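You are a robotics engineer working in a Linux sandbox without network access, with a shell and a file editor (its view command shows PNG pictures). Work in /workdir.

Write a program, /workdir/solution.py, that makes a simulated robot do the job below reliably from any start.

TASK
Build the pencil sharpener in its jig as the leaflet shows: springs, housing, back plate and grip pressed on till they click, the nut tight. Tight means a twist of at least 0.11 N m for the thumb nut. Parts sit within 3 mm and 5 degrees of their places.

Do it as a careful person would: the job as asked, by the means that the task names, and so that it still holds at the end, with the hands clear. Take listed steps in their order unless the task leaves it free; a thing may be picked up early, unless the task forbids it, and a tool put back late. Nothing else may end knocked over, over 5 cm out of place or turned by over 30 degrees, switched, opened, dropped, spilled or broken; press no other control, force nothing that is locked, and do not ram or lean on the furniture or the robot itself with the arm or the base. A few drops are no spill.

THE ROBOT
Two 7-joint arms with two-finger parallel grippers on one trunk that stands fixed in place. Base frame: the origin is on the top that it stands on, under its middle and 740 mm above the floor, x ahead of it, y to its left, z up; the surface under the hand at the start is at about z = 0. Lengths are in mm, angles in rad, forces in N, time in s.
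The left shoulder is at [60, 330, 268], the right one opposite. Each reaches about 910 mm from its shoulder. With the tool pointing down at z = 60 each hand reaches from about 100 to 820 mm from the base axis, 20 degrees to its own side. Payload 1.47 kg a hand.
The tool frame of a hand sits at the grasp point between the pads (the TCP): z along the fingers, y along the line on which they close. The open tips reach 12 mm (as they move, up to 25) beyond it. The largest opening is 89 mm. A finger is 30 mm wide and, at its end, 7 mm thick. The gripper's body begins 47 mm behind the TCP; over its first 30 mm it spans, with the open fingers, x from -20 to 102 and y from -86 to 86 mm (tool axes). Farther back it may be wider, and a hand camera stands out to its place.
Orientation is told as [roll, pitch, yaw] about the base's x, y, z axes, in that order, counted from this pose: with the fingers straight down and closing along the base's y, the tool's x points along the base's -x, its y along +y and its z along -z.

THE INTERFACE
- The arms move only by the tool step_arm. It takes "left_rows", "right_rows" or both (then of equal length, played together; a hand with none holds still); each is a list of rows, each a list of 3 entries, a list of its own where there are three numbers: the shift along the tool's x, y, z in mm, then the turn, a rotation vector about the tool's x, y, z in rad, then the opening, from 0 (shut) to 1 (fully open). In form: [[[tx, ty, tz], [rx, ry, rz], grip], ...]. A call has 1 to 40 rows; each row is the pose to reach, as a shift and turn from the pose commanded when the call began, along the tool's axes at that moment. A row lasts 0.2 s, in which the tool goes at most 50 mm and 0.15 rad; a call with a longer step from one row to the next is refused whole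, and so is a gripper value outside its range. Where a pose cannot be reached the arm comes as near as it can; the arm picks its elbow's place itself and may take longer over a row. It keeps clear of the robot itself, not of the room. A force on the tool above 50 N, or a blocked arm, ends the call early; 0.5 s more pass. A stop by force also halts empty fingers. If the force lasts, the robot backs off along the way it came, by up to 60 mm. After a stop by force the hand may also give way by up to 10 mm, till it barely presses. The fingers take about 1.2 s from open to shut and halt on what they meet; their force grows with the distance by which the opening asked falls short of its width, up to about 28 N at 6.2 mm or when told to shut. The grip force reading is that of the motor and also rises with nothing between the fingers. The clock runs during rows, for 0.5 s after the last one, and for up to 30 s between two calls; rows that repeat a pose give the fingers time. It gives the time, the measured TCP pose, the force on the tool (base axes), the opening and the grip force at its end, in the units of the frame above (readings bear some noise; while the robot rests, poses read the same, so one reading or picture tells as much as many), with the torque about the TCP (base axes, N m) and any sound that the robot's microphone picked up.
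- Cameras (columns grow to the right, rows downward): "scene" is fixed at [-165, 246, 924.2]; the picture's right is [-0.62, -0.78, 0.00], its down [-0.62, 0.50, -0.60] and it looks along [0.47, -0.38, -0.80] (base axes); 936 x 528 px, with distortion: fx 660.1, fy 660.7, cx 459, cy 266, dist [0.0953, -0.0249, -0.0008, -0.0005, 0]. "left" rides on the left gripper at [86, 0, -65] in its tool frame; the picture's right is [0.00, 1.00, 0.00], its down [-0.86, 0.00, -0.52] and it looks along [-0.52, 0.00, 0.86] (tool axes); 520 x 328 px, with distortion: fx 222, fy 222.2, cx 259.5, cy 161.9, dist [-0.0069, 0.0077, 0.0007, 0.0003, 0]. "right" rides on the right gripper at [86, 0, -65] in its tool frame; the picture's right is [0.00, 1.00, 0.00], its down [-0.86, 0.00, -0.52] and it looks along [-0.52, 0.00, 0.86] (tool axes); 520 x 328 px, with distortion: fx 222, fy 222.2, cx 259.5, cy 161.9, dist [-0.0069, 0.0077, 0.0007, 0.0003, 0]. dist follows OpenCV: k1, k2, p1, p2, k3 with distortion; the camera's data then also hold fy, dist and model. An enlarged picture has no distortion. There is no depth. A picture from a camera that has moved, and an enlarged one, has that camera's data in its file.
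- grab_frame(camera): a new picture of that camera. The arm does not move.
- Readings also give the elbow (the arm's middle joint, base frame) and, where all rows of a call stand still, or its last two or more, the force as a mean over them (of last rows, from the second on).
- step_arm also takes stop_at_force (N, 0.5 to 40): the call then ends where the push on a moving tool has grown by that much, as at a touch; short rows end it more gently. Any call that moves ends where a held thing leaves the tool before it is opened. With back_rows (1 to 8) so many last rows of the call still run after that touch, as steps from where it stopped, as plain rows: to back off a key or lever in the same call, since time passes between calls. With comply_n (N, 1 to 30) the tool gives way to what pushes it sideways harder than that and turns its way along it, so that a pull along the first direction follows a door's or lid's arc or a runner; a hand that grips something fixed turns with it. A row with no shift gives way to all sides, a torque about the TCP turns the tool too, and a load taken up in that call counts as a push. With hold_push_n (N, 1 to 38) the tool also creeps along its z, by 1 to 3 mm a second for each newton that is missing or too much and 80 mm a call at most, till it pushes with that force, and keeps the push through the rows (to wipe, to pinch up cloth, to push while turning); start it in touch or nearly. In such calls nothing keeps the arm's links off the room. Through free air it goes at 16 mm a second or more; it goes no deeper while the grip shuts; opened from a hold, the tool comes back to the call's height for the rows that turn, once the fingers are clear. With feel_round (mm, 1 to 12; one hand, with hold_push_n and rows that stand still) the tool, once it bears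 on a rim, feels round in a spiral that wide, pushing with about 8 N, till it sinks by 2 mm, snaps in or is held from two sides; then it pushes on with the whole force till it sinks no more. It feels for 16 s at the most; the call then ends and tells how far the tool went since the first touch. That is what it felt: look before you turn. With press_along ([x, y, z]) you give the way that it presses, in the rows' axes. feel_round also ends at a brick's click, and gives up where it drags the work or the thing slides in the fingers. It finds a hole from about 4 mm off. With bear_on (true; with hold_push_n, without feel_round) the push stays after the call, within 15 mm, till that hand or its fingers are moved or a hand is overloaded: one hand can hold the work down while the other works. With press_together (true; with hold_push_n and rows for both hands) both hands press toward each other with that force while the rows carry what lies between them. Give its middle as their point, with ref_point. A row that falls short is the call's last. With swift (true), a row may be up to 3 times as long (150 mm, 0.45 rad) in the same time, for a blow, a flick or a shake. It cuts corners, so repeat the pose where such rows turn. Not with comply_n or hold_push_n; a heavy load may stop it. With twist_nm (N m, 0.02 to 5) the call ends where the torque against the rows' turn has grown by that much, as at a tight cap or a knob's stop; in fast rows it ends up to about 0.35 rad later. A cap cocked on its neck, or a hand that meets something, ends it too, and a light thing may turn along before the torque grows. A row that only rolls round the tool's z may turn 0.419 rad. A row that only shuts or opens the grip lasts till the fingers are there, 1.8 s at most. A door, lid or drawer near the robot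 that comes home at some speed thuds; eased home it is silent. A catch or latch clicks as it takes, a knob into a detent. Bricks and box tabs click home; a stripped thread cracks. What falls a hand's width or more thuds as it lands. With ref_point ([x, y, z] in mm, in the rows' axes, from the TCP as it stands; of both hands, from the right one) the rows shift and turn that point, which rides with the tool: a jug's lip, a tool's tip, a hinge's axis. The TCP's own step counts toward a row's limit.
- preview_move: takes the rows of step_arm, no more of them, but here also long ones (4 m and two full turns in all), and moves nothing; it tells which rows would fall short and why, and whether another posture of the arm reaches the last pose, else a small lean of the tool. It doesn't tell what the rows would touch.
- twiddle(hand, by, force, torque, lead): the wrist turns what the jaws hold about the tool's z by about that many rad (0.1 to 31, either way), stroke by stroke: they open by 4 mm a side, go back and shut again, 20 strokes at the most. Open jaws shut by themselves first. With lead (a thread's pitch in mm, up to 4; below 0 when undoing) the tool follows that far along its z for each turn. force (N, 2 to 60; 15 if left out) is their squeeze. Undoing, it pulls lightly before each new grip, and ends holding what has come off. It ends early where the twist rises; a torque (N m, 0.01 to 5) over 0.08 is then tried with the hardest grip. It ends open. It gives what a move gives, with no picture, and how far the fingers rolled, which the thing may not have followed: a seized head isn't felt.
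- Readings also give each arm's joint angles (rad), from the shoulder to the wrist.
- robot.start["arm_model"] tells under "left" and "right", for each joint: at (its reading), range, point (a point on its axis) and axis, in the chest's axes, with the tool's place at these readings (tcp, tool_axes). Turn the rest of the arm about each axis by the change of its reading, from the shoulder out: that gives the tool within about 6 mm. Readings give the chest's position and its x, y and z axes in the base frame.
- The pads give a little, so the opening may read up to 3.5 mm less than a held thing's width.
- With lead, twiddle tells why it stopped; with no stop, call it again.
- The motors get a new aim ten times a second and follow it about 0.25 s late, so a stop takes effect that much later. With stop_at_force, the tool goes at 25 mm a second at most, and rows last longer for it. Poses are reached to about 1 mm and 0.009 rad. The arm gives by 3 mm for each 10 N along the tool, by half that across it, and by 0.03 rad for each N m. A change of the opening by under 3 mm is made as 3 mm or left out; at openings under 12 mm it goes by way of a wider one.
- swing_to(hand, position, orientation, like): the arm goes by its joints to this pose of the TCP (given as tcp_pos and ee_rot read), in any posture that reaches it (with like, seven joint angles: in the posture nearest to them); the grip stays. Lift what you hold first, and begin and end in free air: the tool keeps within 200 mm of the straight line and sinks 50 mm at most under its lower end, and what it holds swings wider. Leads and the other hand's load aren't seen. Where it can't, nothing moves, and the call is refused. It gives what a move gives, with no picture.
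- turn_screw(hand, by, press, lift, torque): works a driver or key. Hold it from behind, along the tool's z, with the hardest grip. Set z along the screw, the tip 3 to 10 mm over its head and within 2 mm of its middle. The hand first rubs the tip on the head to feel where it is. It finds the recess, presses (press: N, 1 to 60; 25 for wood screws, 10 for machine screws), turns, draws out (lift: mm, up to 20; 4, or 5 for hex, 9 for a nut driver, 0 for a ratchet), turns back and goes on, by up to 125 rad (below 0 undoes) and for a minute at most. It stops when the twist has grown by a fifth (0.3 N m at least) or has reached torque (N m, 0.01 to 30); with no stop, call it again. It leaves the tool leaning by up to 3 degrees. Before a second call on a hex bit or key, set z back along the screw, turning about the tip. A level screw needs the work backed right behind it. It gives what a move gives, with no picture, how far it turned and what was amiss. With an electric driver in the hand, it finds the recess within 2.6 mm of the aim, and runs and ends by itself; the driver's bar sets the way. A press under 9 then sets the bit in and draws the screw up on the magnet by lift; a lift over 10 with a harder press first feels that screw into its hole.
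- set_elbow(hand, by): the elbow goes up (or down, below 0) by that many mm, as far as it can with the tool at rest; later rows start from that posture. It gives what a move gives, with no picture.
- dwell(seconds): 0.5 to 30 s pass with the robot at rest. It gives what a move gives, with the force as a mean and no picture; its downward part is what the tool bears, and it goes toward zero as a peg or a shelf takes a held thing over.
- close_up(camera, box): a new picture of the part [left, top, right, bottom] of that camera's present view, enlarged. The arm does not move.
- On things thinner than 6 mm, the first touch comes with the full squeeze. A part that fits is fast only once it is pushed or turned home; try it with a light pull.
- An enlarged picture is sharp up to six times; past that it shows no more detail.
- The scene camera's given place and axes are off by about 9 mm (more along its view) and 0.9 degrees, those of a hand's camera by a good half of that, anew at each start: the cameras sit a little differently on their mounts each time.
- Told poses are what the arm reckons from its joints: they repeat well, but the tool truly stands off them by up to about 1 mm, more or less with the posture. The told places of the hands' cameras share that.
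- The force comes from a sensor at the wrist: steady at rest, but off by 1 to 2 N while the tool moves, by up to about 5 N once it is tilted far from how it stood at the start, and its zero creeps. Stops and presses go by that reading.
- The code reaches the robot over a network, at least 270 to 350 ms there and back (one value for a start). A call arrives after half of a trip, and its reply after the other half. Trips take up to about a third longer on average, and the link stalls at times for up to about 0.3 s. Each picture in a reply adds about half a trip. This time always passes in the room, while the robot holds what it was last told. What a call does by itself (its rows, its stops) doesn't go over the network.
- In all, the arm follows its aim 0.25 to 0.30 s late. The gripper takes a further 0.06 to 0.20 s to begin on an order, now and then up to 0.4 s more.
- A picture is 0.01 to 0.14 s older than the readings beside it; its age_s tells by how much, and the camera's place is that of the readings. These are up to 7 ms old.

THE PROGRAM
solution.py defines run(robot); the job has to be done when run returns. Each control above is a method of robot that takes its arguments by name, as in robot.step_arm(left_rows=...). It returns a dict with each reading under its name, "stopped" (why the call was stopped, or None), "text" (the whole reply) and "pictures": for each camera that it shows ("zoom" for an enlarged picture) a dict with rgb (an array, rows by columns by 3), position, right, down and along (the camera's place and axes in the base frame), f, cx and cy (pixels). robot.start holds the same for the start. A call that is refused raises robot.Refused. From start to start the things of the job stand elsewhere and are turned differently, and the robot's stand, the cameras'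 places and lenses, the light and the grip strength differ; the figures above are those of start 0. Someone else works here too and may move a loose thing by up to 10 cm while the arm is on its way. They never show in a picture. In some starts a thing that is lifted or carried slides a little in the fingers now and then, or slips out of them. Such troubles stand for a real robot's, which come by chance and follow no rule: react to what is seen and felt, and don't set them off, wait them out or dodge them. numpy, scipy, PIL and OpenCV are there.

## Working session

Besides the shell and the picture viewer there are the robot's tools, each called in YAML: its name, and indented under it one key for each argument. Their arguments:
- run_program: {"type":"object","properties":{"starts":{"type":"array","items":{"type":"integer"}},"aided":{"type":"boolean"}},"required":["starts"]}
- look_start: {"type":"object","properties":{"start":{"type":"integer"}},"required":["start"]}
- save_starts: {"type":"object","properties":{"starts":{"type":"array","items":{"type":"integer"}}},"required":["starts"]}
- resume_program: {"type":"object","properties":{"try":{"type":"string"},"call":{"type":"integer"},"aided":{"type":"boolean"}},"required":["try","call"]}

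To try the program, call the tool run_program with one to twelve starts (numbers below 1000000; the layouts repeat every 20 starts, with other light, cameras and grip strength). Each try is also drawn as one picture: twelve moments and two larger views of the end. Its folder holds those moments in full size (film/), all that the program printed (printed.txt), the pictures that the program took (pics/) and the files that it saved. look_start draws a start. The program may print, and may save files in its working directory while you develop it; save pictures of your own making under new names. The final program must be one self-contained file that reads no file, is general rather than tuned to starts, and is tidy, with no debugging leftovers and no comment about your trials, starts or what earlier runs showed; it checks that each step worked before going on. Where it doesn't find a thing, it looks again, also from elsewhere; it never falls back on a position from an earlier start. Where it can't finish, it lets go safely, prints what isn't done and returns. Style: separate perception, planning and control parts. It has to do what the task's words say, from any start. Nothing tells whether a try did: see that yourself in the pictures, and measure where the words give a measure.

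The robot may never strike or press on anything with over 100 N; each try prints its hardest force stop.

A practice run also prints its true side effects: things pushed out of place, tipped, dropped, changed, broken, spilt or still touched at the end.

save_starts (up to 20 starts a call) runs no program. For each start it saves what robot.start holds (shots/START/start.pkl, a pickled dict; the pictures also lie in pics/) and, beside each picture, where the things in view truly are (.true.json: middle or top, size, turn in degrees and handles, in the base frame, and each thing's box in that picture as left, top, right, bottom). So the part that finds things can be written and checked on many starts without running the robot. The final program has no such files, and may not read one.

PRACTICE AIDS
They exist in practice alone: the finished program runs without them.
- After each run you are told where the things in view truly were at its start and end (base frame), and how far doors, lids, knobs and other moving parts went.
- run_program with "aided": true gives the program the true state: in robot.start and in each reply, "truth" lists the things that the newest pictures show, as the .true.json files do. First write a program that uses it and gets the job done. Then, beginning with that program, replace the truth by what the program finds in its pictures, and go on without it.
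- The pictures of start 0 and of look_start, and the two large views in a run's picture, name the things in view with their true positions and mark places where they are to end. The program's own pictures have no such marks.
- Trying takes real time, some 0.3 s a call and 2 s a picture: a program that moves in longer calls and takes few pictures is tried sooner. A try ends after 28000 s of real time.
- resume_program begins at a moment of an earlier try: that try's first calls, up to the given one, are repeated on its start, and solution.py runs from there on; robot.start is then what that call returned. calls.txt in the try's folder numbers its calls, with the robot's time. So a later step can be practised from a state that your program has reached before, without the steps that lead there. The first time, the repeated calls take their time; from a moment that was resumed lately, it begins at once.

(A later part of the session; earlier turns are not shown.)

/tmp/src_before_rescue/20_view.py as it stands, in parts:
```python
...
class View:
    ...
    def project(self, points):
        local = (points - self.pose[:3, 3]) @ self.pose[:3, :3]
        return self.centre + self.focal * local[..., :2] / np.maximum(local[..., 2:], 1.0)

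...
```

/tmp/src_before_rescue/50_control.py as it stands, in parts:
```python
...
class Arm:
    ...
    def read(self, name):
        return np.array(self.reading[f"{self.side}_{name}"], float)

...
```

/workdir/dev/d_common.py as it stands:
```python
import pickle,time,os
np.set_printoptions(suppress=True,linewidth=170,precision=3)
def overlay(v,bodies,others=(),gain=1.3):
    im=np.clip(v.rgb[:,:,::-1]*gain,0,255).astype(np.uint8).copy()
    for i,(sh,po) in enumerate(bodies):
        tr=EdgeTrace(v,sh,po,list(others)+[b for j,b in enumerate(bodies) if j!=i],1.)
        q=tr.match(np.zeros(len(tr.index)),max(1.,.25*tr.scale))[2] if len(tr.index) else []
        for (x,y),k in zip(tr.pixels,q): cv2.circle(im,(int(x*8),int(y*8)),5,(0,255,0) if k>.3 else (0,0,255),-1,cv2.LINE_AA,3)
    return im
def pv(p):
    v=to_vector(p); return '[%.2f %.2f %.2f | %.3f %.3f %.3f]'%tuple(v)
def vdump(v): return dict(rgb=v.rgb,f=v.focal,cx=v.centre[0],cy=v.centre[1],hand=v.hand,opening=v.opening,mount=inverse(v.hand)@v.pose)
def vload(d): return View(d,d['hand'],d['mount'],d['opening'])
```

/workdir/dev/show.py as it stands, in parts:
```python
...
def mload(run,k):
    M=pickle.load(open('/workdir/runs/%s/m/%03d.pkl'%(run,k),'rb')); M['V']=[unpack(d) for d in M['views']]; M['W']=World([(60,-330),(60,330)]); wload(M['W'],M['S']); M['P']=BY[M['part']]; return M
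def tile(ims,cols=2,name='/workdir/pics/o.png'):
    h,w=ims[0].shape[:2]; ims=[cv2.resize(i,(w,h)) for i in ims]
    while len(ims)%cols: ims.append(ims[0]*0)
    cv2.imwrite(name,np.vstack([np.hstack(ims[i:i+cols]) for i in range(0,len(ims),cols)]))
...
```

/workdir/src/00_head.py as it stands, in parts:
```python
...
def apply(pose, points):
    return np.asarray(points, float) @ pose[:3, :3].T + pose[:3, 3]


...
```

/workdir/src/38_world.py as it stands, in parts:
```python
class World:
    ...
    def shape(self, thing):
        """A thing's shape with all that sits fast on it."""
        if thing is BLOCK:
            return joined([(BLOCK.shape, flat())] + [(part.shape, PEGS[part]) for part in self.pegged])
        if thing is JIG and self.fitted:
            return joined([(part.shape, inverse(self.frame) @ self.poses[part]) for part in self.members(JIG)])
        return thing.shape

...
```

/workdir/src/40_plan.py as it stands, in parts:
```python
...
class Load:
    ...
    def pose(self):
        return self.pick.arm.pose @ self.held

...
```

```bash
cd /workdir; cat src/50_control.py; cat dev/d_log.py; cat dev/t28.py dev/show.py dev/build.sh
```

```text
# =============================================================================
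# Control
# =============================================================================

class Setback(Exception):
    """Something went wrong in a step, which is then begun again."""


class Unreachable(Setback):
    """The arm can't get to a pose."""


class Stuck(Exception):
    """A step can't be done."""


class Arm:
    """One arm with its gripper and camera.  It keeps count of the pose last commanded, as rows start from that."""

    ROW_SHIFT, CARRYING_SHIFT, ROW_TURN, ROWS = 45.0, 24.0, 0.14, 40
    LOOKOUT_HEIGHT = 330.0

    def __init__(self, robot, side):
        self.robot, self.side = robot, side
        self.reading = robot.start
        self.joints = Kinematics(robot.start["arm_model"][side], robot.start["chest position"])
        self.base = self.joints.base
        self.aim, self.grip = self.pose, 1.0
        picture = robot.start["pictures"][side]
        self.told_mount = inverse(self.pose) @ rigid(camera_axes(picture), picture["position"])
        self.mount, self.calibrated = self.told_mount, False
        self.lens = picture["f"], np.array([picture["cx"], picture["cy"]]), np.array(picture["rgb"].shape[1::-1])
        self.load_width = None
        self.sounds = []

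    def read(self, name):
        return np.array(self.reading[f"{self.side}_{name}"], float)

    @property
    def pose(self):
        return rigid(Rotation.from_euler("xyz", self.read("ee_rot")).as_matrix(), self.read("tcp_pos"))

    @property
    def opening(self):
        return float(self.read("grip_width"))

    def call(self, control, **arguments):
        """Orders a move; returns why it was stopped, or None."""
        try:
            self.reading = getattr(self.robot, control)(**arguments)
        except self.robot.Refused as refusal:
            raise Unreachable(f"the {self.side} arm refused a move: {refusal}") from refusal
        if self.reading.get("heard"):
            self.sounds.append(self.reading["heard"])
        return self.reading["stopped"]

    def check_load(self):
        if self.load_width is not None and self.opening < self.load_width - min(3.5, self.load_width / 2):
            self.load_width = None
            raise Setback("the part slipped out of the fingers")

    def rows(self, poses):
        steps = [to_vector(inverse(self.aim) @ pose) for pose in poses]
        return {f"{self.side}_rows": [[(TOOL_AXES * s[:3]).tolist(), (TOOL_AXES * s[3:]).tolist(), self.grip] for s in steps]}

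    def can_follow(self, poses):
        """Whether the joints, and the robot's own body, let the hand pass through these poses."""
        path = steps_along([self.aim, *poses], self.ROW_SHIFT, self.ROW_TURN)[:self.ROWS]
        return "every row is in reach" in self.robot.preview_move(**self.rows(path))["text"]

    def follow(self, poses, stride=ROW_SHIFT, **options):
        """Moves through the poses in straight lines; returns why the move ended early, or None."""
        path = steps_along([self.aim, *poses], stride, self.ROW_TURN)
        for first in range(0, len(path), self.ROWS):
            part = path[first:first + self.ROWS]
            stopped = self.call("step_arm", **self.rows(part), **options)
            if not stopped and distance(self.pose, part[-1]) > 15:
                stopped = "the arm fell short"
            self.aim = nearest_on([self.aim, *part], self.pose) if stopped else part[-1]
            self.check_load()
            if stopped:
                return stopped
        return None

    def go(self, poses, **options):
        """A move that has to get through."""
        stopped = self.follow(poses, **options)
        if stopped:
            raise Setback(f"a move of the {self.side} arm ended early: {stopped}")

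    def swing(self, goal):
        """Goes by the joints, into the posture with the elbow straight above the line from the base to the hand."""
        like = self.joints.solve(goal)
        stopped = self.call("swing_to", hand=self.side, position=goal[:3, 3].tolist(), like=None if like is None else like.tolist(),
                            orientation=Rotation.from_matrix(goal[:3, :3]).as_euler("xyz").tolist())
        self.aim = self.pose if stopped else goal
        self.check_load()
        if stopped:
            raise Setback(f"a swing of the {self.side} arm ended early: {stopped}")

    def arrive(self, goal, wiggle=0.025):
        """Comes to the pose from a little above and aside in yaw, since very small steps are not made."""
        for _ in range(3):
            stopped = self.follow([goal @ flat(0, 0, 3.5, wiggle), goal], stop_at_force=6)
            miss = to_vector(inverse(goal) @ self.pose)
            if stopped or (np.hypot(*miss[:2]) < 0.3 and np.abs(miss[3:]).max() < 0.006):
                break
            self.aim = self.pose

    def open_to(self, width):
        self.grip, self.load_width = float(np.clip(width / FULL_OPENING, 0, 1)), None
        self.call("step_arm", **self.rows([self.aim]))

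    def press(self, most=30.0, step=3.0):
        """Pushes straight down till there is a click, and eases off; tells whether it clicked.

        The arm bends outwards as it pushes, so the aim leans inwards to match.
        """
        start, rest, heard = self.pose, self.read("ft_force"), len(self.sounds)
        outward = unit(start[:2, 3] - self.base)
        for _ in range(9):
            force = self.read("ft_force") - rest
            if "snap" in self.sounds[heard:] or force[2] > most:
                break
            drift = self.pose[:2, 3] - start[:2, 3] - 0.15 * force[:2]
            self.follow([shifted(self.aim, *(-0.25 * step * outward - 0.7 * drift), -step)] * 2)
        self.follow([shifted(start, dz=self.pose[2, 3] - start[2, 3] - 0.5)])
        return "snap" in self.sounds[heard:]

    def roll(self, angle, **options):
        """Shuts the fingers and turns about the hand's axis, anticlockwise as seen from above."""
        self.grip = 0.0
        turns = np.r_[np.zeros(7), np.linspace(0, angle, 2 + int(abs(angle) / 0.405))[1:]]
        rows = [[[0, 0, 0], [0, 0, -turn], self.grip] for turn in turns.tolist()]
        stopped = self.call("step_arm", **{f"{self.side}_rows": rows}, **options)
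        self.aim = self.pose
        return stopped

    def twiddle(self, angle, lead, torque):
        stopped = self.call("twiddle", hand=self.side, by=angle, lead=lead, torque=torque)
        self.aim, self.grip = self.pose, self.opening / FULL_OPENING
        return stopped

    def picture(self, box):
        picture = self.robot.close_up(camera=self.side, box=[float(v) for v in box])["pictures"]["zoom"]
        hand = rigid(camera_axes(picture) @ self.told_mount[:3, :3].T, self.read("tcp_pos"))
        return View(picture, hand, self.mount, self.opening)

    def picture_of(self, points, margin=4.0):
        """The largest picture that holds these points."""
        focal, centre, size = self.lens
        local = apply(inverse(self.pose @ self.mount), points)
        pixels = (centre + focal * local[:, :2] / np.maximum(local[:, 2:], 1.0)).clip(0, size)
        low, high = pixels.min(0) - margin, pixels.max(0) + margin
        span = size * np.clip(((high - low) / size).max(), 1 / 6, 1)
        corner = ((low + high - span) / 2).clip(0, size - span)
        return self.picture([*corner, *(corner + span)])

    def whole_picture(self):
        return self.picture([0, 0, *self.lens[2]])

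    def panorama(self):
        """Enlarged pictures of all that lies above the fingers in the camera's view."""
        return [self.picture([left, top, left + 200, top + 126]) for top in (0, 114) for left in (0, 160, 320)]


def camera_axes(picture):
    return Rotation.from_matrix(np.c_[picture["right"], picture["down"], picture["along"]]).as_matrix()


def nearest_on(path, pose):
    """The pose on the path that lies nearest to the given one."""
    options = []
    for a, b in zip(path, path[1:]):
        run = b[:3, 3] - a[:3, 3]
        options.append(between(a, b, np.clip((pose[:3, 3] - a[:3, 3]) @ run / (run @ run + 1e-9), 0, 1)))
    return min(options, key=lambda option: np.linalg.norm(to_vector(inverse(option) @ pose) * [1, 1, 1, 30, 30, 30]))




import pickle,time,os,glob,re,traceback
cv2.setNumThreads(1)
np.set_printoptions(suppress=True,linewidth=200,precision=2)
ALL=[JIG,BLOCK,LEAFLET]+STEPS; BY={p.name:p for p in ALL}
LOG=open('log.txt','w',buffering=1); T0=time.time(); G={}
def log(*a): print(*a,file=LOG)
def pv(p):
    v=to_vector(p); return '[%.1f %.1f %.1f|%.3f %.3f %.3f]'%tuple(v)
TN={'drawer':'clear drawer','roller':'fluted roller','grip':'crank grip','spring 1':'feed spring','spring 2':'feed spring'}
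class Count:
    def __init__(s,r,n,start): s.r=r; s.n=n; s.start=start; s.Refused=r.Refused; s.truth=[]; s.t=r.start['time_s']; s.pics=0
    def __getattr__(s,k):
        def f(**a):
            s.n+=1
            try: rep=getattr(s.r,k)(**a)
            except s.r.Refused as e: log('   #',s.n,k,'REFUSED',str(e)[:300]); raise
            s.t=rep.get('time_s',s.t); s.truth=rep.get('truth',[]); s.pics+=k=='close_up'
            if k=='preview_move' and 'every row is in reach' not in rep['text']: log('   #',s.n,'preview',rep['text'][:260].replace('\n',' '))
            if rep.get('stopped') or rep.get('heard'): log('   #',s.n,k,re.sub('stopped in .*the force on the tool changed by as much.*','touch',str(rep.get('stopped')))[:200],rep.get('heard') or '',rep.get('right_tcp_pos'),'t',s.t)
            return rep
        return f
def wstate(W): return dict(poses={p.name:v for p,v in W.poses.items()},last_seen={p.name:v for p,v in W.last_seen.items()},pegged=[p.name for p in W.pegged],fitted=[p.name for p in W.fitted],table=W.table)
def wload(W,S):
    W.poses={BY[n]:v for n,v in S['poses'].items()}; W.last_seen={BY[n]:v for n,v in S['last_seen'].items()}; W.pegged=[BY[n] for n in S['pegged']]; W.fitted=[BY[n] for n in S['fitted']]; W.table=S['table']
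def vpack(v): return dict(png=cv2.imencode('.png',v.rgb)[1],f=v.focal,cx=v.centre[0],cy=v.centre[1],hand=v.hand,opening=v.opening,mount=inverse(v.hand)@v.pose)
FITS=[]
_refine=refine
def refine(*a,**k):
    f=_refine(*a,**k); FITS.append((f,a[2])); return f
def tru(part,pose):
    n=TN.get(part.name,part.name); T=[t for t in G['r'].truth if t['name']==n]
    if not T: return ''
    c=(part.shape.corners.min(0)+part.shape.corners.max(0))/2; c=apply(pose,c); t=min(T,key=lambda t:np.linalg.norm(t['centre']-c))
    return 'truth%s yaw %s tilt %s'%((t['centre']-c).round(1),t['yaw'],t.get('tilt'))
def watch(name):
    fn=getattr(World,name)
    def w(W,*a):
        S=wstate(W); FITS.clear(); r=fn(W,*a); part=a[0] if isinstance(a[0],Part) else JIG if name=='locate_jig' else CRANK
        V=[x for x in a if isinstance(x,list) and x and isinstance(x[0],View)][0]; G['k']=G.get('k',0)+1
        if FITS:
            f,p0=FITS[0] if name=='seated' else max(FITS,key=lambda x:x[0].score); d=pv(inverse(p0)@f.pose)
            if name=='locate_fitted' and part is SPINDLE: f=Fit(W.poses[part],f.score)
            if name=='locate_held': d='(firm %.2f loose %.2f) '%(FITS[0][0].score,max(x[0].score for x in FITS[1:]))+('SLID ' if r[1] else '')+pv(r[0].pose@a[1].hand); f=Fit(V[0].hand@r[0].pose,r[0].score)
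            if name in('locate_fitted','locate_crank','seated'): d+=' seat '+pv(inverse(W.frame@part.seat)@f.pose)
            if name!='spot' or part in W.poses: log('  %03d'%G['k'],name,part.name,'%.2f'%f.score,d if name!='spot' else pv(W.poses[part]),r if isinstance(r,(bool,np.bool_)) else '',tru(part,f.pose) if name not in('spot','locate_jig') else '')
            if name!='spot': pickle.dump(dict(name=name,part=part.name,S=S,views=[vpack(v) for v in V],pose=f.pose,start=p0,held=a[2] if name=='locate_held' else None,grasp=a[1].__dict__ if name=='locate_held' else None,extra=[x[1] for x in a[-1]] if name in('locate_jig','locate_fitted') else None,truth=G['r'].truth),open('m/%03d.pkl'%G['k'],'wb'))
        return r
    setattr(World,name,w)
for n in('locate','locate_jig','locate_fitted','seated','locate_crank','locate_held'): watch(n)
def after(cls,name,say):
    fn=getattr(cls,name)
    def w(s,*a,**k):
        r=fn(s,*a,**k); log('  ',name,say(s,r,*a)); return r
    setattr(cls,name,w)
after(Job,'approach',lambda s,r,p:f"{r.arm.side} {'fit' if r.to_fit else 'FETCH'} {polar(r.arm.base,s.arm.aim)} w{r.grasp.width} aside{r.grasp.aside} lean{r.grasp.lean} c{r.cost:.1f} t{G['r'].t}")
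after(Job,'grasp',lambda s,r,p:f"w {s.arm.load_width} now {s.arm.opening} F{s.arm.read('ft_force')}")
after(Job,'feel_down',lambda s,r,t,g,e:f"{pv(inverse(s.load.hand_for(t))@s.builder.pose)} F{s.builder.read('ft_force')} w{s.builder.opening}")
after(Job,'line_up',lambda s,r,h,b:f"{h} {pv(inverse(s.load.hand_for(shifted(r,dz=h)))@s.builder.pose)}")
after(Job,'calibrate',lambda s,r,a:f"{a.side} {pv(inverse(a.told_mount)@a.mount)} jig {pv(s.world.frame)}")
after(Job,'survey',lambda s,r,*a:f"missing {[p.name for p in a[0] if p not in s.world.poses]} t{G['r'].t}")
def _sf(s,r,p,V,place=None):
    G['k']=G.get('k',0)+1; pickle.dump(dict(name='seek_fallen',part=p.name,S=wstate(s),views=[vpack(v) for v in V],pose=r.pose,place=place,truth=G['r'].truth),open('m/%03d.pkl'%G['k'],'wb'))
    return f"{G['k']:03d} {p.name} {r.score:.2f} at {r.pose[:3,3]} tilt {tilt_of(r.pose):.2f} views {len(V)} {tru(p,r.pose)}"
after(World,'seek_fallen',_sf)
after(World,'seek',lambda s,r,p,V:f"{p.name} {r.score:.2f} {r.pose[:2,3]}")
after(Job,'set_down',lambda s,r:f"{polar(s.arm.base,s.arm.aim)}")
after(Arm,'press',lambda s,r:f"{r} z{s.pose[2,3]:.1f}")
after(Arm,'roll',lambda s,r,a:f"{a:.2f} z{s.pose[2,3]:.1f} w{s.opening}")
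after(Arm,'twiddle',lambda s,r,*a:f"{s.reading['text'].split('fingers rolled')[-1][:90]!r}")
_persist=Job.persist
def persist(s,name,step):
    r=G['r']; log('==',name,'call',r.n,'t',r.t,'real',round(time.time()-T0),'cpu',round(time.process_time()),'pics',r.pics)
    _persist(s,name,step)
    if G['aided'] and name.split()[0] in('run','tighten','turn'):
        r.close_up(camera='right',box=[100,20,420,222]); log('   truth',[(t['name'],t['centre'],t['yaw'],t.get('tilt')) for t in r.truth if t['name'] in('crank','spindle','thumb nut')],'jig yaw',round(np.degrees(yaw_of(s.world.frame)),1))
    r.dwell(seconds=.5)
    S=dict(W=wstate(s.world),n=r.n,start=r.start,left=len(s.todo)-1,arm=s.arm.side,arms={a.side:{k:getattr(a,k) for k in('reading','aim','grip','mount','calibrated')} for a in(s.builder,s.helper)})
    pickle.dump(S,open('st_%.1f.pkl'%r.t,'wb')); log('== saved after',name,'call',r.n)
Job.persist=persist
_print=print
def print(*a,**k):
    if 'file' not in k: log('!!',*a,'call',G['r'].n); _print(str(*a)[:140])
    else: _print(*a,**k)
def run(robot):
    os.makedirs('m',exist_ok=True); t=robot.start['time_s']; S=None; G['aided']='truth' in robot.start
    if t>0:
        for f in sorted(glob.glob('/workdir/runs/*/st_%.1f.pkl'%t)):
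            C=pickle.load(open(f,'rb'))
            if np.allclose(C['arms']['right']['aim'][:3,3],robot.start['right_tcp_pos'],atol=4): S=C
    r=G['r']=Count(robot,S['n'] if S else 0,S['start'] if S else robot.start); job=Job(r)
    if S:
        wload(job.world,S['W']); job.planner.choose_parking(job.builder); job.todo=job.todo[-S['left']:]
        for a in(job.builder,job.helper):
            a.__dict__.update(S['arms'][a.side])
            if a.side==S['arm']: job.arm=a
    if 'hook' in globals(): hook(job)
    try:
        job.run(); print('The sharpener is built.')
    except Stuck as reason:
        job.let_go(); print(f'Stopped: {reason}')
    except Exception:
        log(traceback.format_exc()); raise
    log('== end call',r.n,'t',r.t,'real',round(time.time()-T0),'cpu',round(time.process_time()),'pics',r.pics)
import sys
exec(open('/workdir/dev/show.py').read().split("if __name__")[0])
ims=[]
for run,k in zip(sys.argv[1::2],sys.argv[2::2]):
    M=mload(run,int(k)); W=M['W']; P=M['P']; v=M['V'][-1]; c=v.project(apply(M['start'],P.shape.middle)); s=v.focal/110*P.shape.height*.8
    for pose in(None,M['start'],M['pose']):
        im=overlay(v,[(P.shape,pose)] if pose is not None else [],[]); z=im.shape[1]/v.size[0]
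        ims.append(cv2.resize(cv2.getRectSubPix(im,(int(2*s*z),int(2*s*z)),tuple(c*z)),(450,450),interpolation=cv2.INTER_CUBIC))
tile(ims,3)
"""show.py run k1 k2 ... : overlays of logged measurements"""
exec(open('/workdir/dev/off.py').read())
ALL=[JIG,BLOCK,LEAFLET]+STEPS; BY={p.name:p for p in ALL}
def wload(W,S):
    W.poses={BY[n]:v for n,v in S['poses'].items()}; W.last_seen={BY[n]:v for n,v in S['last_seen'].items()}; W.pegged=[BY[n] for n in S['pegged']]; W.fitted=[BY[n] for n in S['fitted']]; W.table=S['table']
def unpack(d): return View(dict(rgb=cv2.imdecode(d['png'],1),f=d['f'],cx=d['cx'],cy=d['cy']),d['hand'],d['mount'],d['opening'])
def mload(run,k):
    M=pickle.load(open('/workdir/runs/%s/m/%03d.pkl'%(run,k),'rb')); M['V']=[unpack(d) for d in M['views']]; M['W']=World([(60,-330),(60,330)]); wload(M['W'],M['S']); M['P']=BY[M['part']]; return M
def tile(ims,cols=2,name='/workdir/pics/o.png'):
    h,w=ims[0].shape[:2]; ims=[cv2.resize(i,(w,h)) for i in ims]
    while len(ims)%cols: ims.append(ims[0]*0)
    cv2.imwrite(name,np.vstack([np.hstack(ims[i:i+cols]) for i in range(0,len(ims),cols)]))
if __name__=='__main__':
    ims=[]
    for k in sys.argv[2:]:
        M=mload(sys.argv[1],int(k)); W=M['W']; P=M['P']
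        for v in M['V'][-1:]: ims.append(overlay(v,[(W.shape(P),M['pose'])],W.around(M['pose'],*W.members(P))))
    tile(ims)
#!/bin/bash
# usage: build.sh [extra dev files appended]
cd /workdir; cat src/[0-9]*.py "$@" > solution.py
```

```bash
cd /workdir; ls runs | tail -30 | tr '\n' ' '; echo; grep -h "locate_held spring" runs/04[0-3]*/log.txt | cut -c1-170 | head -70; cat dev/off.py
```

```text
031_start7 031_start9 032_start1 032_start12 032_start6 033_start12 034_start12 035_start12 036_start12 037_start12 038_start0 038_start13 038_start14 039_start14 039_start5 039_start9 040_start0 041_start7 042_start12 042_start14 042_start3 042_start7 042_start8 042_start9 043_start0 043_start10 043_start11 043_start16 043_start18 043_start4 
  040 locate_held spring 1 0.74 (firm 0.74 loose 0.73) [-0.1 0.2 -0.2|-0.003 0.010 -0.002]  truth[-0.1  0.7 -0.1] yaw -76.0 tilt 0
  041 locate_held spring 1 0.69 (firm 0.69 loose 0.69) [-0.4 0.2 -0.2|-0.004 -0.003 -0.002]  truth[ 0.5  0.3 -0.4] yaw -76.0 tilt 0
  042 locate_held spring 1 0.72 (firm 0.72 loose 0.73) [0.8 0.1 -0.1|-0.003 0.014 -0.002]  truth[ 0.7 -0.4  0.2] yaw -114.0 tilt 1
  043 locate_held spring 1 0.70 (firm 0.70 loose 0.71) [0.9 -0.1 -0.2|-0.002 0.015 -0.002]  truth[ 0.1 -0.   0.5] yaw -114.0 tilt 1
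  051 locate_held spring 2 0.73 (firm 0.73 loose 0.68) [0.3 0.0 0.1|0.000 0.015 -0.005]  truth[ 0.3 -0.2  0. ] yaw -76.0 tilt 1
  052 locate_held spring 2 0.65 (firm 0.65 loose 0.66) [0.1 0.0 0.1|0.001 0.005 -0.005]  truth[ 0.1 -0.1  0. ] yaw -76.0 tilt 1
  053 locate_held spring 2 0.66 (firm 0.66 loose 0.69) [0.2 0.0 0.1|0.000 0.012 -0.005]  truth[ 0.3 -0.1 -0.3] yaw -106.0 tilt 1
  054 locate_held spring 2 0.64 (firm 0.64 loose 0.66) [0.2 -0.1 0.0|0.001 0.012 -0.005]  truth[ 0.3 -0.3 -0.5] yaw -106.0 tilt 1
  048 locate_held spring 1 0.71 (firm 0.71 loose 0.64) [0.5 0.0 -0.1|0.004 0.014 0.002]  truth[0.4 0.  0. ] yaw -113.0 tilt 0
  049 locate_held spring 1 0.66 (firm 0.66 loose 0.66) [0.2 -0.0 -0.2|0.005 -0.003 0.002]  truth[-0.1  0.1  0. ] yaw -112.0 tilt 0
  050 locate_held spring 1 0.71 (firm 0.71 loose 0.73) [0.4 -0.0 -0.2|0.004 0.002 0.002]  truth[ 0.8 -0.4  0.1] yaw -163.0 tilt 1
  051 locate_held spring 1 0.65 (firm 0.65 loose 0.68) [0.4 -0.0 -0.2|0.004 0.006 0.002]  truth[-0.2  0.1 -0.3] yaw -163.0 tilt 1
  059 locate_held spring 2 0.71 (firm 0.71 loose 0.72) [0.0 0.1 -0.2|0.000 0.007 0.001]  truth[-0.5 -0.2  0.1] yaw -113.0 tilt 0
  060 locate_held spring 2 0.67 (firm 0.67 loose 0.67) [-0.2 0.1 -0.2|0.000 -0.008 0.001]  truth[-0.2  0.5 -0.2] yaw -113.0 tilt 0
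  061 locate_held spring 2 0.68 (firm 0.68 loose 0.69) [-0.0 0.1 -0.2|0.001 -0.003 0.001]  truth[ 0.5 -0.2 -0.1] yaw -155.0 tilt 0
  062 locate_held spring 2 0.59 (firm 0.59 loose 0.60) [-0.0 0.0 -0.2|-0.001 -0.000 0.001]  truth[ 0.4 -0.2  0.1] yaw -155.0 tilt 0
  043 locate_held spring 1 0.69 (firm 0.69 loose 0.74) [0.0 0.0 0.2|0.001 0.006 0.004]  truth[ 0.2 -0.2 -0.1] yaw -79.0 tilt 1
  044 locate_held spring 1 0.66 (firm 0.66 loose 0.74) [-0.1 0.0 0.1|0.002 -0.005 0.004]  truth[ 0.2 -0.3 -0.3] yaw -79.0 tilt 1
  045 locate_held spring 1 0.71 (firm 0.71 loose 0.72) [0.0 0.0 0.1|0.002 0.000 0.004]  truth[ 0.1 -0.3 -0.2] yaw -123.0 tilt 1
  046 locate_held spring 1 0.64 (firm 0.64 loose 0.66) [0.0 -0.0 0.1|0.003 0.004 0.004]  truth[ 0.  -0.3 -0.6] yaw -123.0 tilt 1
  054 locate_held spring 2 0.69 (firm 0.69 loose 0.71) [0.2 0.0 -0.4|0.002 0.003 0.001]  truth[ 0.3 -0.2 -0. ] yaw -79.0 tilt 1
  055 locate_held spring 2 0.65 (firm 0.65 loose 0.70) [0.2 0.0 -0.4|0.001 -0.000 0.001]  truth[ 0.2 -0.2 -0.2] yaw -79.0 tilt 1
  056 locate_held spring 2 0.70 (firm 0.70 loose 0.71) [0.4 0.1 -0.4|0.001 0.004 0.001]  truth[ 0.5 -0.4  0. ] yaw -114.0 tilt 1
  057 locate_held spring 2 0.63 (firm 0.63 loose 0.64) [0.3 0.0 -0.4|0.002 0.004 0.001]  truth[0.5 0.2 0.1] yaw -114.0 tilt 1
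  052 locate_held spring 1 0.70 (firm 0.70 loose 0.73) [0.2 0.3 -0.1|-0.002 0.001 -0.002]  truth[ 0.9  0.  -0.1] yaw -81.0 tilt 0
  053 locate_held spring 1 0.65 (firm 0.65 loose 0.64) [0.2 0.3 -0.2|-0.002 -0.003 -0.002]  truth[ 0.4 -0.2 -0.2] yaw -82.0 tilt 0
  054 locate_held spring 1 0.72 (firm 0.72 loose 0.75) [0.3 0.3 -0.1|-0.002 0.003 -0.002]  truth[ 1.   0.6 -0.7] yaw -110.0 tilt 1
  055 locate_held spring 1 0.64 (firm 0.64 loose 0.66) [0.3 0.4 -0.2|-0.002 0.004 -0.002]  truth[ 0.8 -0.  -1.2] yaw -110.0 tilt 1
  063 locate_held spring 2 0.71 (firm 0.71 loose 0.69) [-0.2 0.4 0.3|-0.007 0.010 -0.000]  truth[-0.  -0.4 -0.2] yaw -82.0 tilt 1
  064 locate_held spring 2 0.66 (firm 0.66 loose 0.69) [-0.3 0.4 0.2|-0.007 0.002 -0.000]  truth[ 0.1  0.1 -0.4] yaw -82.0 tilt 1
  065 locate_held spring 2 0.71 (firm 0.71 loose 0.73) [-0.2 0.4 0.2|-0.006 0.004 -0.000]  truth[ 0.7  0.5 -0.2] yaw -102.0 tilt 1
  066 locate_held spring 2 0.61 (firm 0.61 loose 0.62) [-0.2 0.4 0.1|-0.008 0.003 -0.000]  truth[ 0.9  0.6 -0.6] yaw -102.0 tilt 1
  022 locate_held spring 1 0.69 (firm 0.61 loose 0.69) SLID [-10.3 1.1 4.7|-0.002 -0.185 0.001]  truth[-4.2  1.2 -5.3] yaw -87.0 tilt 1
  023 locate_held spring 1 0.70 (firm 0.70 loose 0.73) [-10.4 1.2 4.8|-0.003 -0.185 0.002]  truth[-4.4  1.4 -5.8] yaw -87.0 tilt 1
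  024 locate_held spring 1 0.70 (firm 0.70 loose 0.73) [-10.5 1.2 4.8|-0.002 -0.187 0.001]  truth[-5.4  1.4 -5.8] yaw -87.0 tilt 1
  025 locate_held spring 1 0.63 (firm 0.63 loose 0.70) [-10.2 1.2 4.7|-0.003 -0.192 0.001]  truth[-4.3  1.3 -5.7] yaw -86.0 tilt 6
  026 locate_held spring 1 0.72 (firm 0.47 loose 0.72) SLID [-13.7 1.2 4.8|-0.002 -0.331 0.001]  truth[-4.   1.9 -6.6] yaw -84.0 tilt 1
  027 locate_held spring 1 0.61 (firm 0.49 loose 0.61) SLID [-13.0 1.1 3.9|-0.003 -0.335 0.001]  truth[-3.3  1.7 -6.6] yaw -84.0 tilt 1
  028 locate_held spring 1 0.63 (firm 0.63 loose 0.70) [-12.8 1.1 3.6|-0.002 -0.356 0.001]  truth[-2.8  1.1 -6.3] yaw -82.0 tilt 2
  029 locate_held spring 1 0.77 (firm 0.48 loose 0.77) SLID [-17.2 0.7 -3.0|-0.003 -0.834 0.001]  truth[ 4.1 -0.1 -4.7] yaw -80.0 tilt 1
  030 locate_held spring 1 0.65 (firm 0.41 loose 0.65) SLID [-19.4 1.1 -1.2|-0.003 -0.830 0.001]  truth[ 2.6  0.4 -7.1] yaw -80.0 tilt 1
  036 locate_held spring 1 0.65 (firm 0.65 loose 0.68) [1.0 -0.2 0.3|0.013 0.004 0.020]  truth[-1.4 -0.4 -0.6] yaw -52.0 tilt 89
  037 locate_held spring 1 0.69 (firm 0.69 loose 0.71) [-0.0 0.2 0.4|0.013 -0.001 0.020]  truth[ 0.3 -0.5  0.2] yaw -52.0 tilt 89
  038 locate_held spring 1 0.70 (firm 0.70 loose 0.72) [0.0 0.2 0.4|0.013 -0.002 0.020]  truth[ 0.3 -0.5  0.2] yaw -52.0 tilt 89
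  041 locate_held spring 1 0.64 (firm 0.64 loose 0.65) [0.4 0.2 -0.3|-0.004 0.013 -0.002]  truth[-0.9  0.5  0.1] yaw -168.0 tilt 0
  042 locate_held spring 1 0.64 (firm 0.55 loose 0.64) SLID [-8.6 0.8 1.8|-0.003 -0.267 -0.002]  truth[-0.1  1.2 -4. ] yaw -168.0 tilt 0
  043 locate_held spring 1 0.57 (firm 0.57 loose 0.62) [0.3 0.1 -0.5|-0.004 0.003 -0.002]  truth[-0.9  0.2 -0.7] yaw -168.0 tilt 0
  047 locate_held spring 1 0.64 (firm 0.64 loose 0.65) [0.9 0.1 0.3|-0.001 0.012 0.002]  truth[-0.2  0.6  0.1] yaw -162.0 tilt 1
  048 locate_held spring 1 0.65 (firm 0.56 loose 0.65) SLID [-8.2 0.6 2.1|-0.002 -0.286 0.002]  truth[ 0.3  1.4 -3.2] yaw -162.0 tilt 1
  049 locate_held spring 1 0.55 (firm 0.55 loose 0.62) [1.0 0.1 0.1|-0.003 0.005 0.002]  truth[0.3 0.7 0. ] yaw -162.0 tilt 1
  050 locate_held spring 1 0.60 (firm 0.60 loose 0.63) [0.9 -0.0 0.2|-0.002 0.002 0.002]  truth[-0.5 -0.1 -0.3] yaw -171.0 tilt 1
  051 locate_held spring 1 0.55 (firm 0.55 loose 0.59) [1.0 -0.1 0.2|-0.002 0.010 0.002]  truth[-0.4  0.7 -0. ] yaw -171.0 tilt 1
  059 locate_held spring 2 0.56 (firm 0.56 loose 0.63) [-0.1 0.1 0.3|-0.001 0.005 0.002]  truth[0.2 0.6 0.1] yaw -87.0 tilt 1
  060 locate_held spring 2 0.56 (firm 0.56 loose 0.63) [-0.2 -0.0 0.3|-0.002 -0.004 0.002]  truth[ 0.7  0.1 -0.1] yaw -87.0 tilt 1
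  061 locate_held spring 2 0.66 (firm 0.66 loose 0.68) [0.0 0.1 0.3|-0.003 0.003 0.002]  truth[-0.3 -0.4 -0.6] yaw -119.0 tilt 0
  062 locate_held spring 2 0.62 (firm 0.62 loose 0.61) [0.1 -0.0 0.2|-0.003 0.005 0.002]  truth[-0.6 -0.3 -0.2] yaw -119.0 tilt 0
  027 locate_held spring 1 0.72 (firm 0.72 loose 0.75) [-0.3 0.2 0.1|0.003 0.009 -0.003]  truth[-0.1  0.4 -0. ] yaw -77.0 tilt 1
  028 locate_held spring 1 0.71 (firm 0.71 loose 0.77) [-0.4 0.2 -0.0|0.003 0.000 -0.003]  truth[ 0.1 -0.6 -0.3] yaw -77.0 tilt 1
  032 locate_held spring 1 0.71 (firm 0.71 loose 0.73) [0.2 0.2 -0.2|0.002 0.003 -0.001]  truth[-0.5 -0.   0.3] yaw 78.0 tilt 1
  033 locate_held spring 1 0.64 (firm 0.64 loose 0.68) [0.1 0.2 -0.2|0.002 0.002 -0.001]  truth[-0.4  0.1  0.1] yaw 78.0 tilt 1
  034 locate_held spring 1 0.73 (firm 0.73 loose 0.75) [0.1 0.2 -0.2|0.001 0.002 -0.001]  truth[ 0.5 -0.8  0.1] yaw -91.0 tilt 1
  035 locate_held spring 1 0.70 (firm 0.70 loose 0.71) [0.0 0.2 -0.1|0.001 0.006 -0.001]  truth[-0.4 -0.7 -0.7] yaw -91.0 tilt 1
  043 locate_held spring 2 0.71 (firm 0.71 loose 0.70) [-0.3 0.3 -0.5|0.002 0.009 0.004]  truth[-0.3  0.  -0. ] yaw -78.0 tilt 0
  044 locate_held spring 2 0.70 (firm 0.70 loose 0.71) [-0.4 0.3 -0.5|0.003 0.001 0.004]  truth[-0.3  0.4 -0.6] yaw -78.0 tilt 0
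  050 locate_held spring 2 0.62 (firm 0.62 loose 0.67) [1.2 0.2 -0.3|-0.001 -0.001 -0.001]  truth[ 0.1  1.3 -0.2] yaw -34.0 tilt 89
  051 locate_held spring 2 0.67 (firm 0.67 loose 0.67) [1.4 0.2 -0.2|-0.001 0.005 -0.001]  truth[-0.3  1.7  0.6] yaw -34.0 tilt 89
  052 locate_held spring 2 0.66 (firm 0.66 loose 0.68) [1.4 0.2 -0.2|-0.001 0.005 -0.001]  truth[-0.3  1.7  0.6] yaw -34.0 tilt 89
  055 locate_held spring 2 0.74 (firm 0.66 loose 0.74) SLID [1.2 0.5 1.0|0.007 0.214 0.002]  truth[ 0.3 -5.6  0.5] yaw 12.0 tilt 90
  056 locate_held spring 2 0.71 (firm 0.71 loose 0.75) [1.1 0.4 1.0|0.007 0.213 0.002]  truth[ 0.6 -5.6  1.4] yaw 12.0 tilt 90
  057 locate_held spring 2 0.71 (firm 0.71 loose 0.74) [1.1 0.5 1.0|0.007 0.214 0.002]  truth[ 0.6 -5.7  1.4] yaw 12.0 tilt 90
import glob,sys
for f in sorted(glob.glob('/workdir/src/[0-9]*.py')): exec(open(f).read())
exec(open('/workdir/dev/d_common.py').read())
sys.path.insert(0,'/workdir/dev'); from mont import mont
```

```bash
cd /workdir; for f in runs/0[34]*/log.txt; do grep -H "SLID" $f | cut -c6-200; done | head -90
```

```text
038_start0/log.txt:  037 locate_held spring 1 0.69 (firm 0.58 loose 0.69) SLID [-9.7 0.8 3.3|-0.003 -0.253 -0.001]  truth[-2.7  0.8 -4.9] yaw -87.0 tilt 1
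039_start14/log.txt:  022 locate_held chuck 0.20 (firm 0.10 loose 0.20) SLID [4.9 -0.7 -8.4|0.002 0.189 -0.008]  truth[  7.    1.3 -12.8] yaw -86.0 tilt 3
042_start14/log.txt:  139 locate_held back plate 0.81 (firm 0.46 loose 0.81) SLID [0.3 0.0 -5.0|0.002 0.052 -0.002]  truth[ 0.1  0.3 -1.2] yaw -90.0 tilt 3
042_start14/log.txt:  140 locate_held back plate 0.82 (firm 0.47 loose 0.82) SLID [0.3 -0.0 -5.1|0.002 0.052 -0.003]  truth[ 0.1  0.2 -1. ] yaw -90.0 tilt 3
042_start14/log.txt:  148 locate_held back plate 0.79 (firm 0.49 loose 0.79) SLID [1.6 0.0 -4.3|0.002 0.044 -0.002]  truth[ 0.7  0.7 -0.9] yaw -90.0 tilt 3
042_start14/log.txt:  149 locate_held back plate 0.83 (firm 0.40 loose 0.83) SLID [1.5 -0.0 -4.3|0.003 0.044 -0.003]  truth[ 0.6  0.7 -0.9] yaw -90.0 tilt 3
042_start9/log.txt:  142 locate_held housing 0.89 (firm 0.58 loose 0.89) SLID [0.8 0.2 -4.1|-0.002 0.007 0.001]  truth[ 0.8  0.3 -0.2] yaw -90.0 tilt 0
042_start9/log.txt:  143 locate_held housing 0.86 (firm 0.62 loose 0.86) SLID [0.8 0.1 -4.1|-0.002 0.006 0.001]  truth[ 0.8  0.3 -0.3] yaw -90.0 tilt 0
043_start0/log.txt:  022 locate_held spring 1 0.69 (firm 0.61 loose 0.69) SLID [-10.3 1.1 4.7|-0.002 -0.185 0.001]  truth[-4.2  1.2 -5.3] yaw -87.0 tilt 1
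043_start0/log.txt:  026 locate_held spring 1 0.72 (firm 0.47 loose 0.72) SLID [-13.7 1.2 4.8|-0.002 -0.331 0.001]  truth[-4.   1.9 -6.6] yaw -84.0 tilt 1
043_start0/log.txt:  027 locate_held spring 1 0.61 (firm 0.49 loose 0.61) SLID [-13.0 1.1 3.9|-0.003 -0.335 0.001]  truth[-3.3  1.7 -6.6] yaw -84.0 tilt 1
043_start0/log.txt:  029 locate_held spring 1 0.77 (firm 0.48 loose 0.77) SLID [-17.2 0.7 -3.0|-0.003 -0.834 0.001]  truth[ 4.1 -0.1 -4.7] yaw -80.0 tilt 1
043_start0/log.txt:  030 locate_held spring 1 0.65 (firm 0.41 loose 0.65) SLID [-19.4 1.1 -1.2|-0.003 -0.830 0.001]  truth[ 2.6  0.4 -7.1] yaw -80.0 tilt 1
043_start0/log.txt:  042 locate_held spring 1 0.64 (firm 0.55 loose 0.64) SLID [-8.6 0.8 1.8|-0.003 -0.267 -0.002]  truth[-0.1  1.2 -4. ] yaw -168.0 tilt 0
043_start0/log.txt:  048 locate_held spring 1 0.65 (firm 0.56 loose 0.65) SLID [-8.2 0.6 2.1|-0.002 -0.286 0.002]  truth[ 0.3  1.4 -3.2] yaw -162.0 tilt 1
043_start10/log.txt:  055 locate_held spring 2 0.74 (firm 0.66 loose 0.74) SLID [1.2 0.5 1.0|0.007 0.214 0.002]  truth[ 0.3 -5.6  0.5] yaw 12.0 tilt 90
043_start10/log.txt:  062 locate_held spring 2 0.77 (firm 0.68 loose 0.77) SLID [3.2 -0.0 -2.9|0.007 0.123 0.003]  truth[-1.3  0.2  0.9] yaw 118.0 tilt 11
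043_start10/log.txt:  063 locate_held spring 2 0.82 (firm 0.61 loose 0.82) SLID [6.4 -0.0 -6.6|0.007 0.295 0.002]  truth[-1.9  2.8  1.5] yaw 118.0 tilt 11
043_start16/log.txt:  094 locate_held bush 0.85 (firm 0.77 loose 0.85) SLID [2.4 0.1 -1.5|-0.001 0.030 0.004]  truth[1.  0.7 0.8] yaw -33.0 tilt 0
043_start16/log.txt:  095 locate_held bush 0.78 (firm 0.68 loose 0.78) SLID [2.8 -0.0 -2.0|-0.000 0.033 0.004]  truth[1.3 0.9 1.3] yaw -33.0 tilt 0
043_start18/log.txt:  037 locate_held spring 1 0.72 (firm 0.62 loose 0.72) SLID [1.3 -0.2 0.7|0.001 0.194 -0.003]  truth[-3.2  3.   0.9] yaw -139.0 tilt 89
043_start4/log.txt:  059 locate_held spring 2 0.72 (firm 0.56 loose 0.72) SLID [0.8 0.1 2.5|-0.003 0.110 0.004]  truth[-0.9 -0.2 -2.8] yaw -93.0 tilt 90
043_start4/log.txt:  060 locate_held spring 2 0.60 (firm 0.47 loose 0.60) SLID [4.0 -0.0 -0.2|-0.003 0.096 0.004]  truth[ 2.6 -0.5 -0. ] yaw -93.0 tilt 90
043_start4/log.txt:  065 locate_held spring 2 0.71 (firm 0.63 loose 0.71) SLID [4.4 0.1 -3.8|-0.000 0.228 0.000]  truth[0.5 0.2 2.6] yaw 42.0 tilt 89
043_start4/log.txt:  066 locate_held spring 2 0.68 (firm 0.57 loose 0.68) SLID [4.8 0.1 -4.2|-0.000 0.226 0.000]  truth[ 0.9 -0.2  2.7] yaw 42.0 tilt 89
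```

```bash
cd /workdir; cat > dev/t29.py <<'E'
import sys
exec(open('/workdir/dev/show.py').read().split("if __name__")[0])
ims=[]
for run,k in zip(sys.argv[1::2],sys.argv[2::2]):
    M=mload(run,int(k)); W=M['W']; P=M['P']; v=M['V'][-1]; c=v.project(apply(M['pose'],P.shape.middle)); s=v.focal/np.linalg.norm(M['pose'][:3,3]-v.pose[:3,3])*P.shape.height*.62
    for pose in(None,M['pose']):
        im=overlay(v,[(P.shape,pose)] if pose is not None else [],[]); z=im.shape[1]/v.size[0]
        im=cv2.resize(cv2.getRectSubPix(im,(int(2*s*z),int(2*s*z)),tuple(c*z)),(480,480),interpolation=cv2.INTER_CUBIC)
        ims.append((255*(im/255.)**.6).astype(np.uint8))
tile(ims,4)
E
grep -h "spring" runs/042_start7/log.txt | cut -c1-150 | head -30; python dev/t29.py 042_start7 039 042_start7 042 043_start0 037 043_start0 041
```

```text
== fit the spring 1 call 166 t 277.3 real 415 cpu 45 pics 51
  046 locate spring 1 0.55 [0.0 -0.2 0.0|0.000 0.000 -0.000] True truth[0.3 0.1 0. ] yaw -113.0 tilt 0
  047 locate spring 1 0.55 [0.1 0.1 0.0|0.000 -0.000 -0.000] True truth[0.2 0.2 0. ] yaw -113.0 tilt 0
  048 locate_held spring 1 0.71 (firm 0.71 loose 0.64) [0.5 0.0 -0.1|0.004 0.014 0.002]  truth[0.4 0.  0. ] yaw -113.0 tilt 0
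  049 locate_held spring 1 0.66 (firm 0.66 loose 0.66) [0.2 -0.0 -0.2|0.005 -0.003 0.002]  truth[-0.1  0.1  0. ] yaw -112.0 tilt 0
  050 locate_held spring 1 0.71 (firm 0.71 loose 0.73) [0.4 -0.0 -0.2|0.004 0.002 0.002]  truth[ 0.8 -0.4  0.1] yaw -163.0 tilt 1
  051 locate_held spring 1 0.65 (firm 0.65 loose 0.68) [0.4 -0.0 -0.2|0.004 0.006 0.002]  truth[-0.2  0.1 -0.3] yaw -163.0 tilt 1
  054 locate_fitted spring 1 0.57 [-0.4 -0.1 0.0|-0.000 -0.000 -0.000] seat [-0.5 0.3 0.0|-0.000 -0.000 -0.001]  truth[0.8 0.2 0.1] yaw -160.0 tilt 0
  055 seated spring 1 0.57 [-0.4 -0.1 0.0|-0.000 -0.000 -0.000] seat [-0.5 0.3 0.0|-0.000 -0.000 -0.001] True truth[0.8 0.2 0.1] yaw -160.0 tilt 0
== saved after fit the spring 1 call 197
== fit the spring 2 call 197 t 325.7 real 487 cpu 49 pics 60
  057 locate spring 2 0.56 [0.0 -0.3 0.0|0.000 0.000 -0.000] True truth[-0.5 -0.5  0.1] yaw -113.0 tilt 0
  058 locate spring 2 0.64 [0.4 -0.1 0.0|0.000 -0.000 0.000] True truth[-0.3 -0.1  0.1] yaw -113.0 tilt 0
  059 locate_held spring 2 0.71 (firm 0.71 loose 0.72) [0.0 0.1 -0.2|0.000 0.007 0.001]  truth[-0.5 -0.2  0.1] yaw -113.0 tilt 0
  060 locate_held spring 2 0.67 (firm 0.67 loose 0.67) [-0.2 0.1 -0.2|0.000 -0.008 0.001]  truth[-0.2  0.5 -0.2] yaw -113.0 tilt 0
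  061 locate_held spring 2 0.68 (firm 0.68 loose 0.69) [-0.0 0.1 -0.2|0.001 -0.003 0.001]  truth[ 0.5 -0.2 -0.1] yaw -155.0 tilt 0
  062 locate_held spring 2 0.59 (firm 0.59 loose 0.60) [-0.0 0.0 -0.2|-0.001 -0.000 0.001]  truth[ 0.4 -0.2  0.1] yaw -155.0 tilt 0
  065 locate_fitted spring 2 0.60 [0.3 -0.3 -0.0|0.000 -0.000 -0.000] seat [0.3 -0.2 -0.0|0.000 -0.000 0.001]  truth[-0.4 -0.2 -0.5] yaw -155.0 tilt 0
  066 seated spring 2 0.60 [0.3 -0.3 -0.0|0.000 -0.000 -0.000] seat [0.3 -0.2 -0.0|0.000 -0.000 0.001] True truth[-0.4 -0.2 -0.5] yaw -155.0 tilt 0
== saved after fit the spring 2 call 227
```

```bash
cd /workdir; python dev/t29.py 042_start7 047 042_start7 051 043_start0 037 043_start0 041
```

```text
(no output)
```

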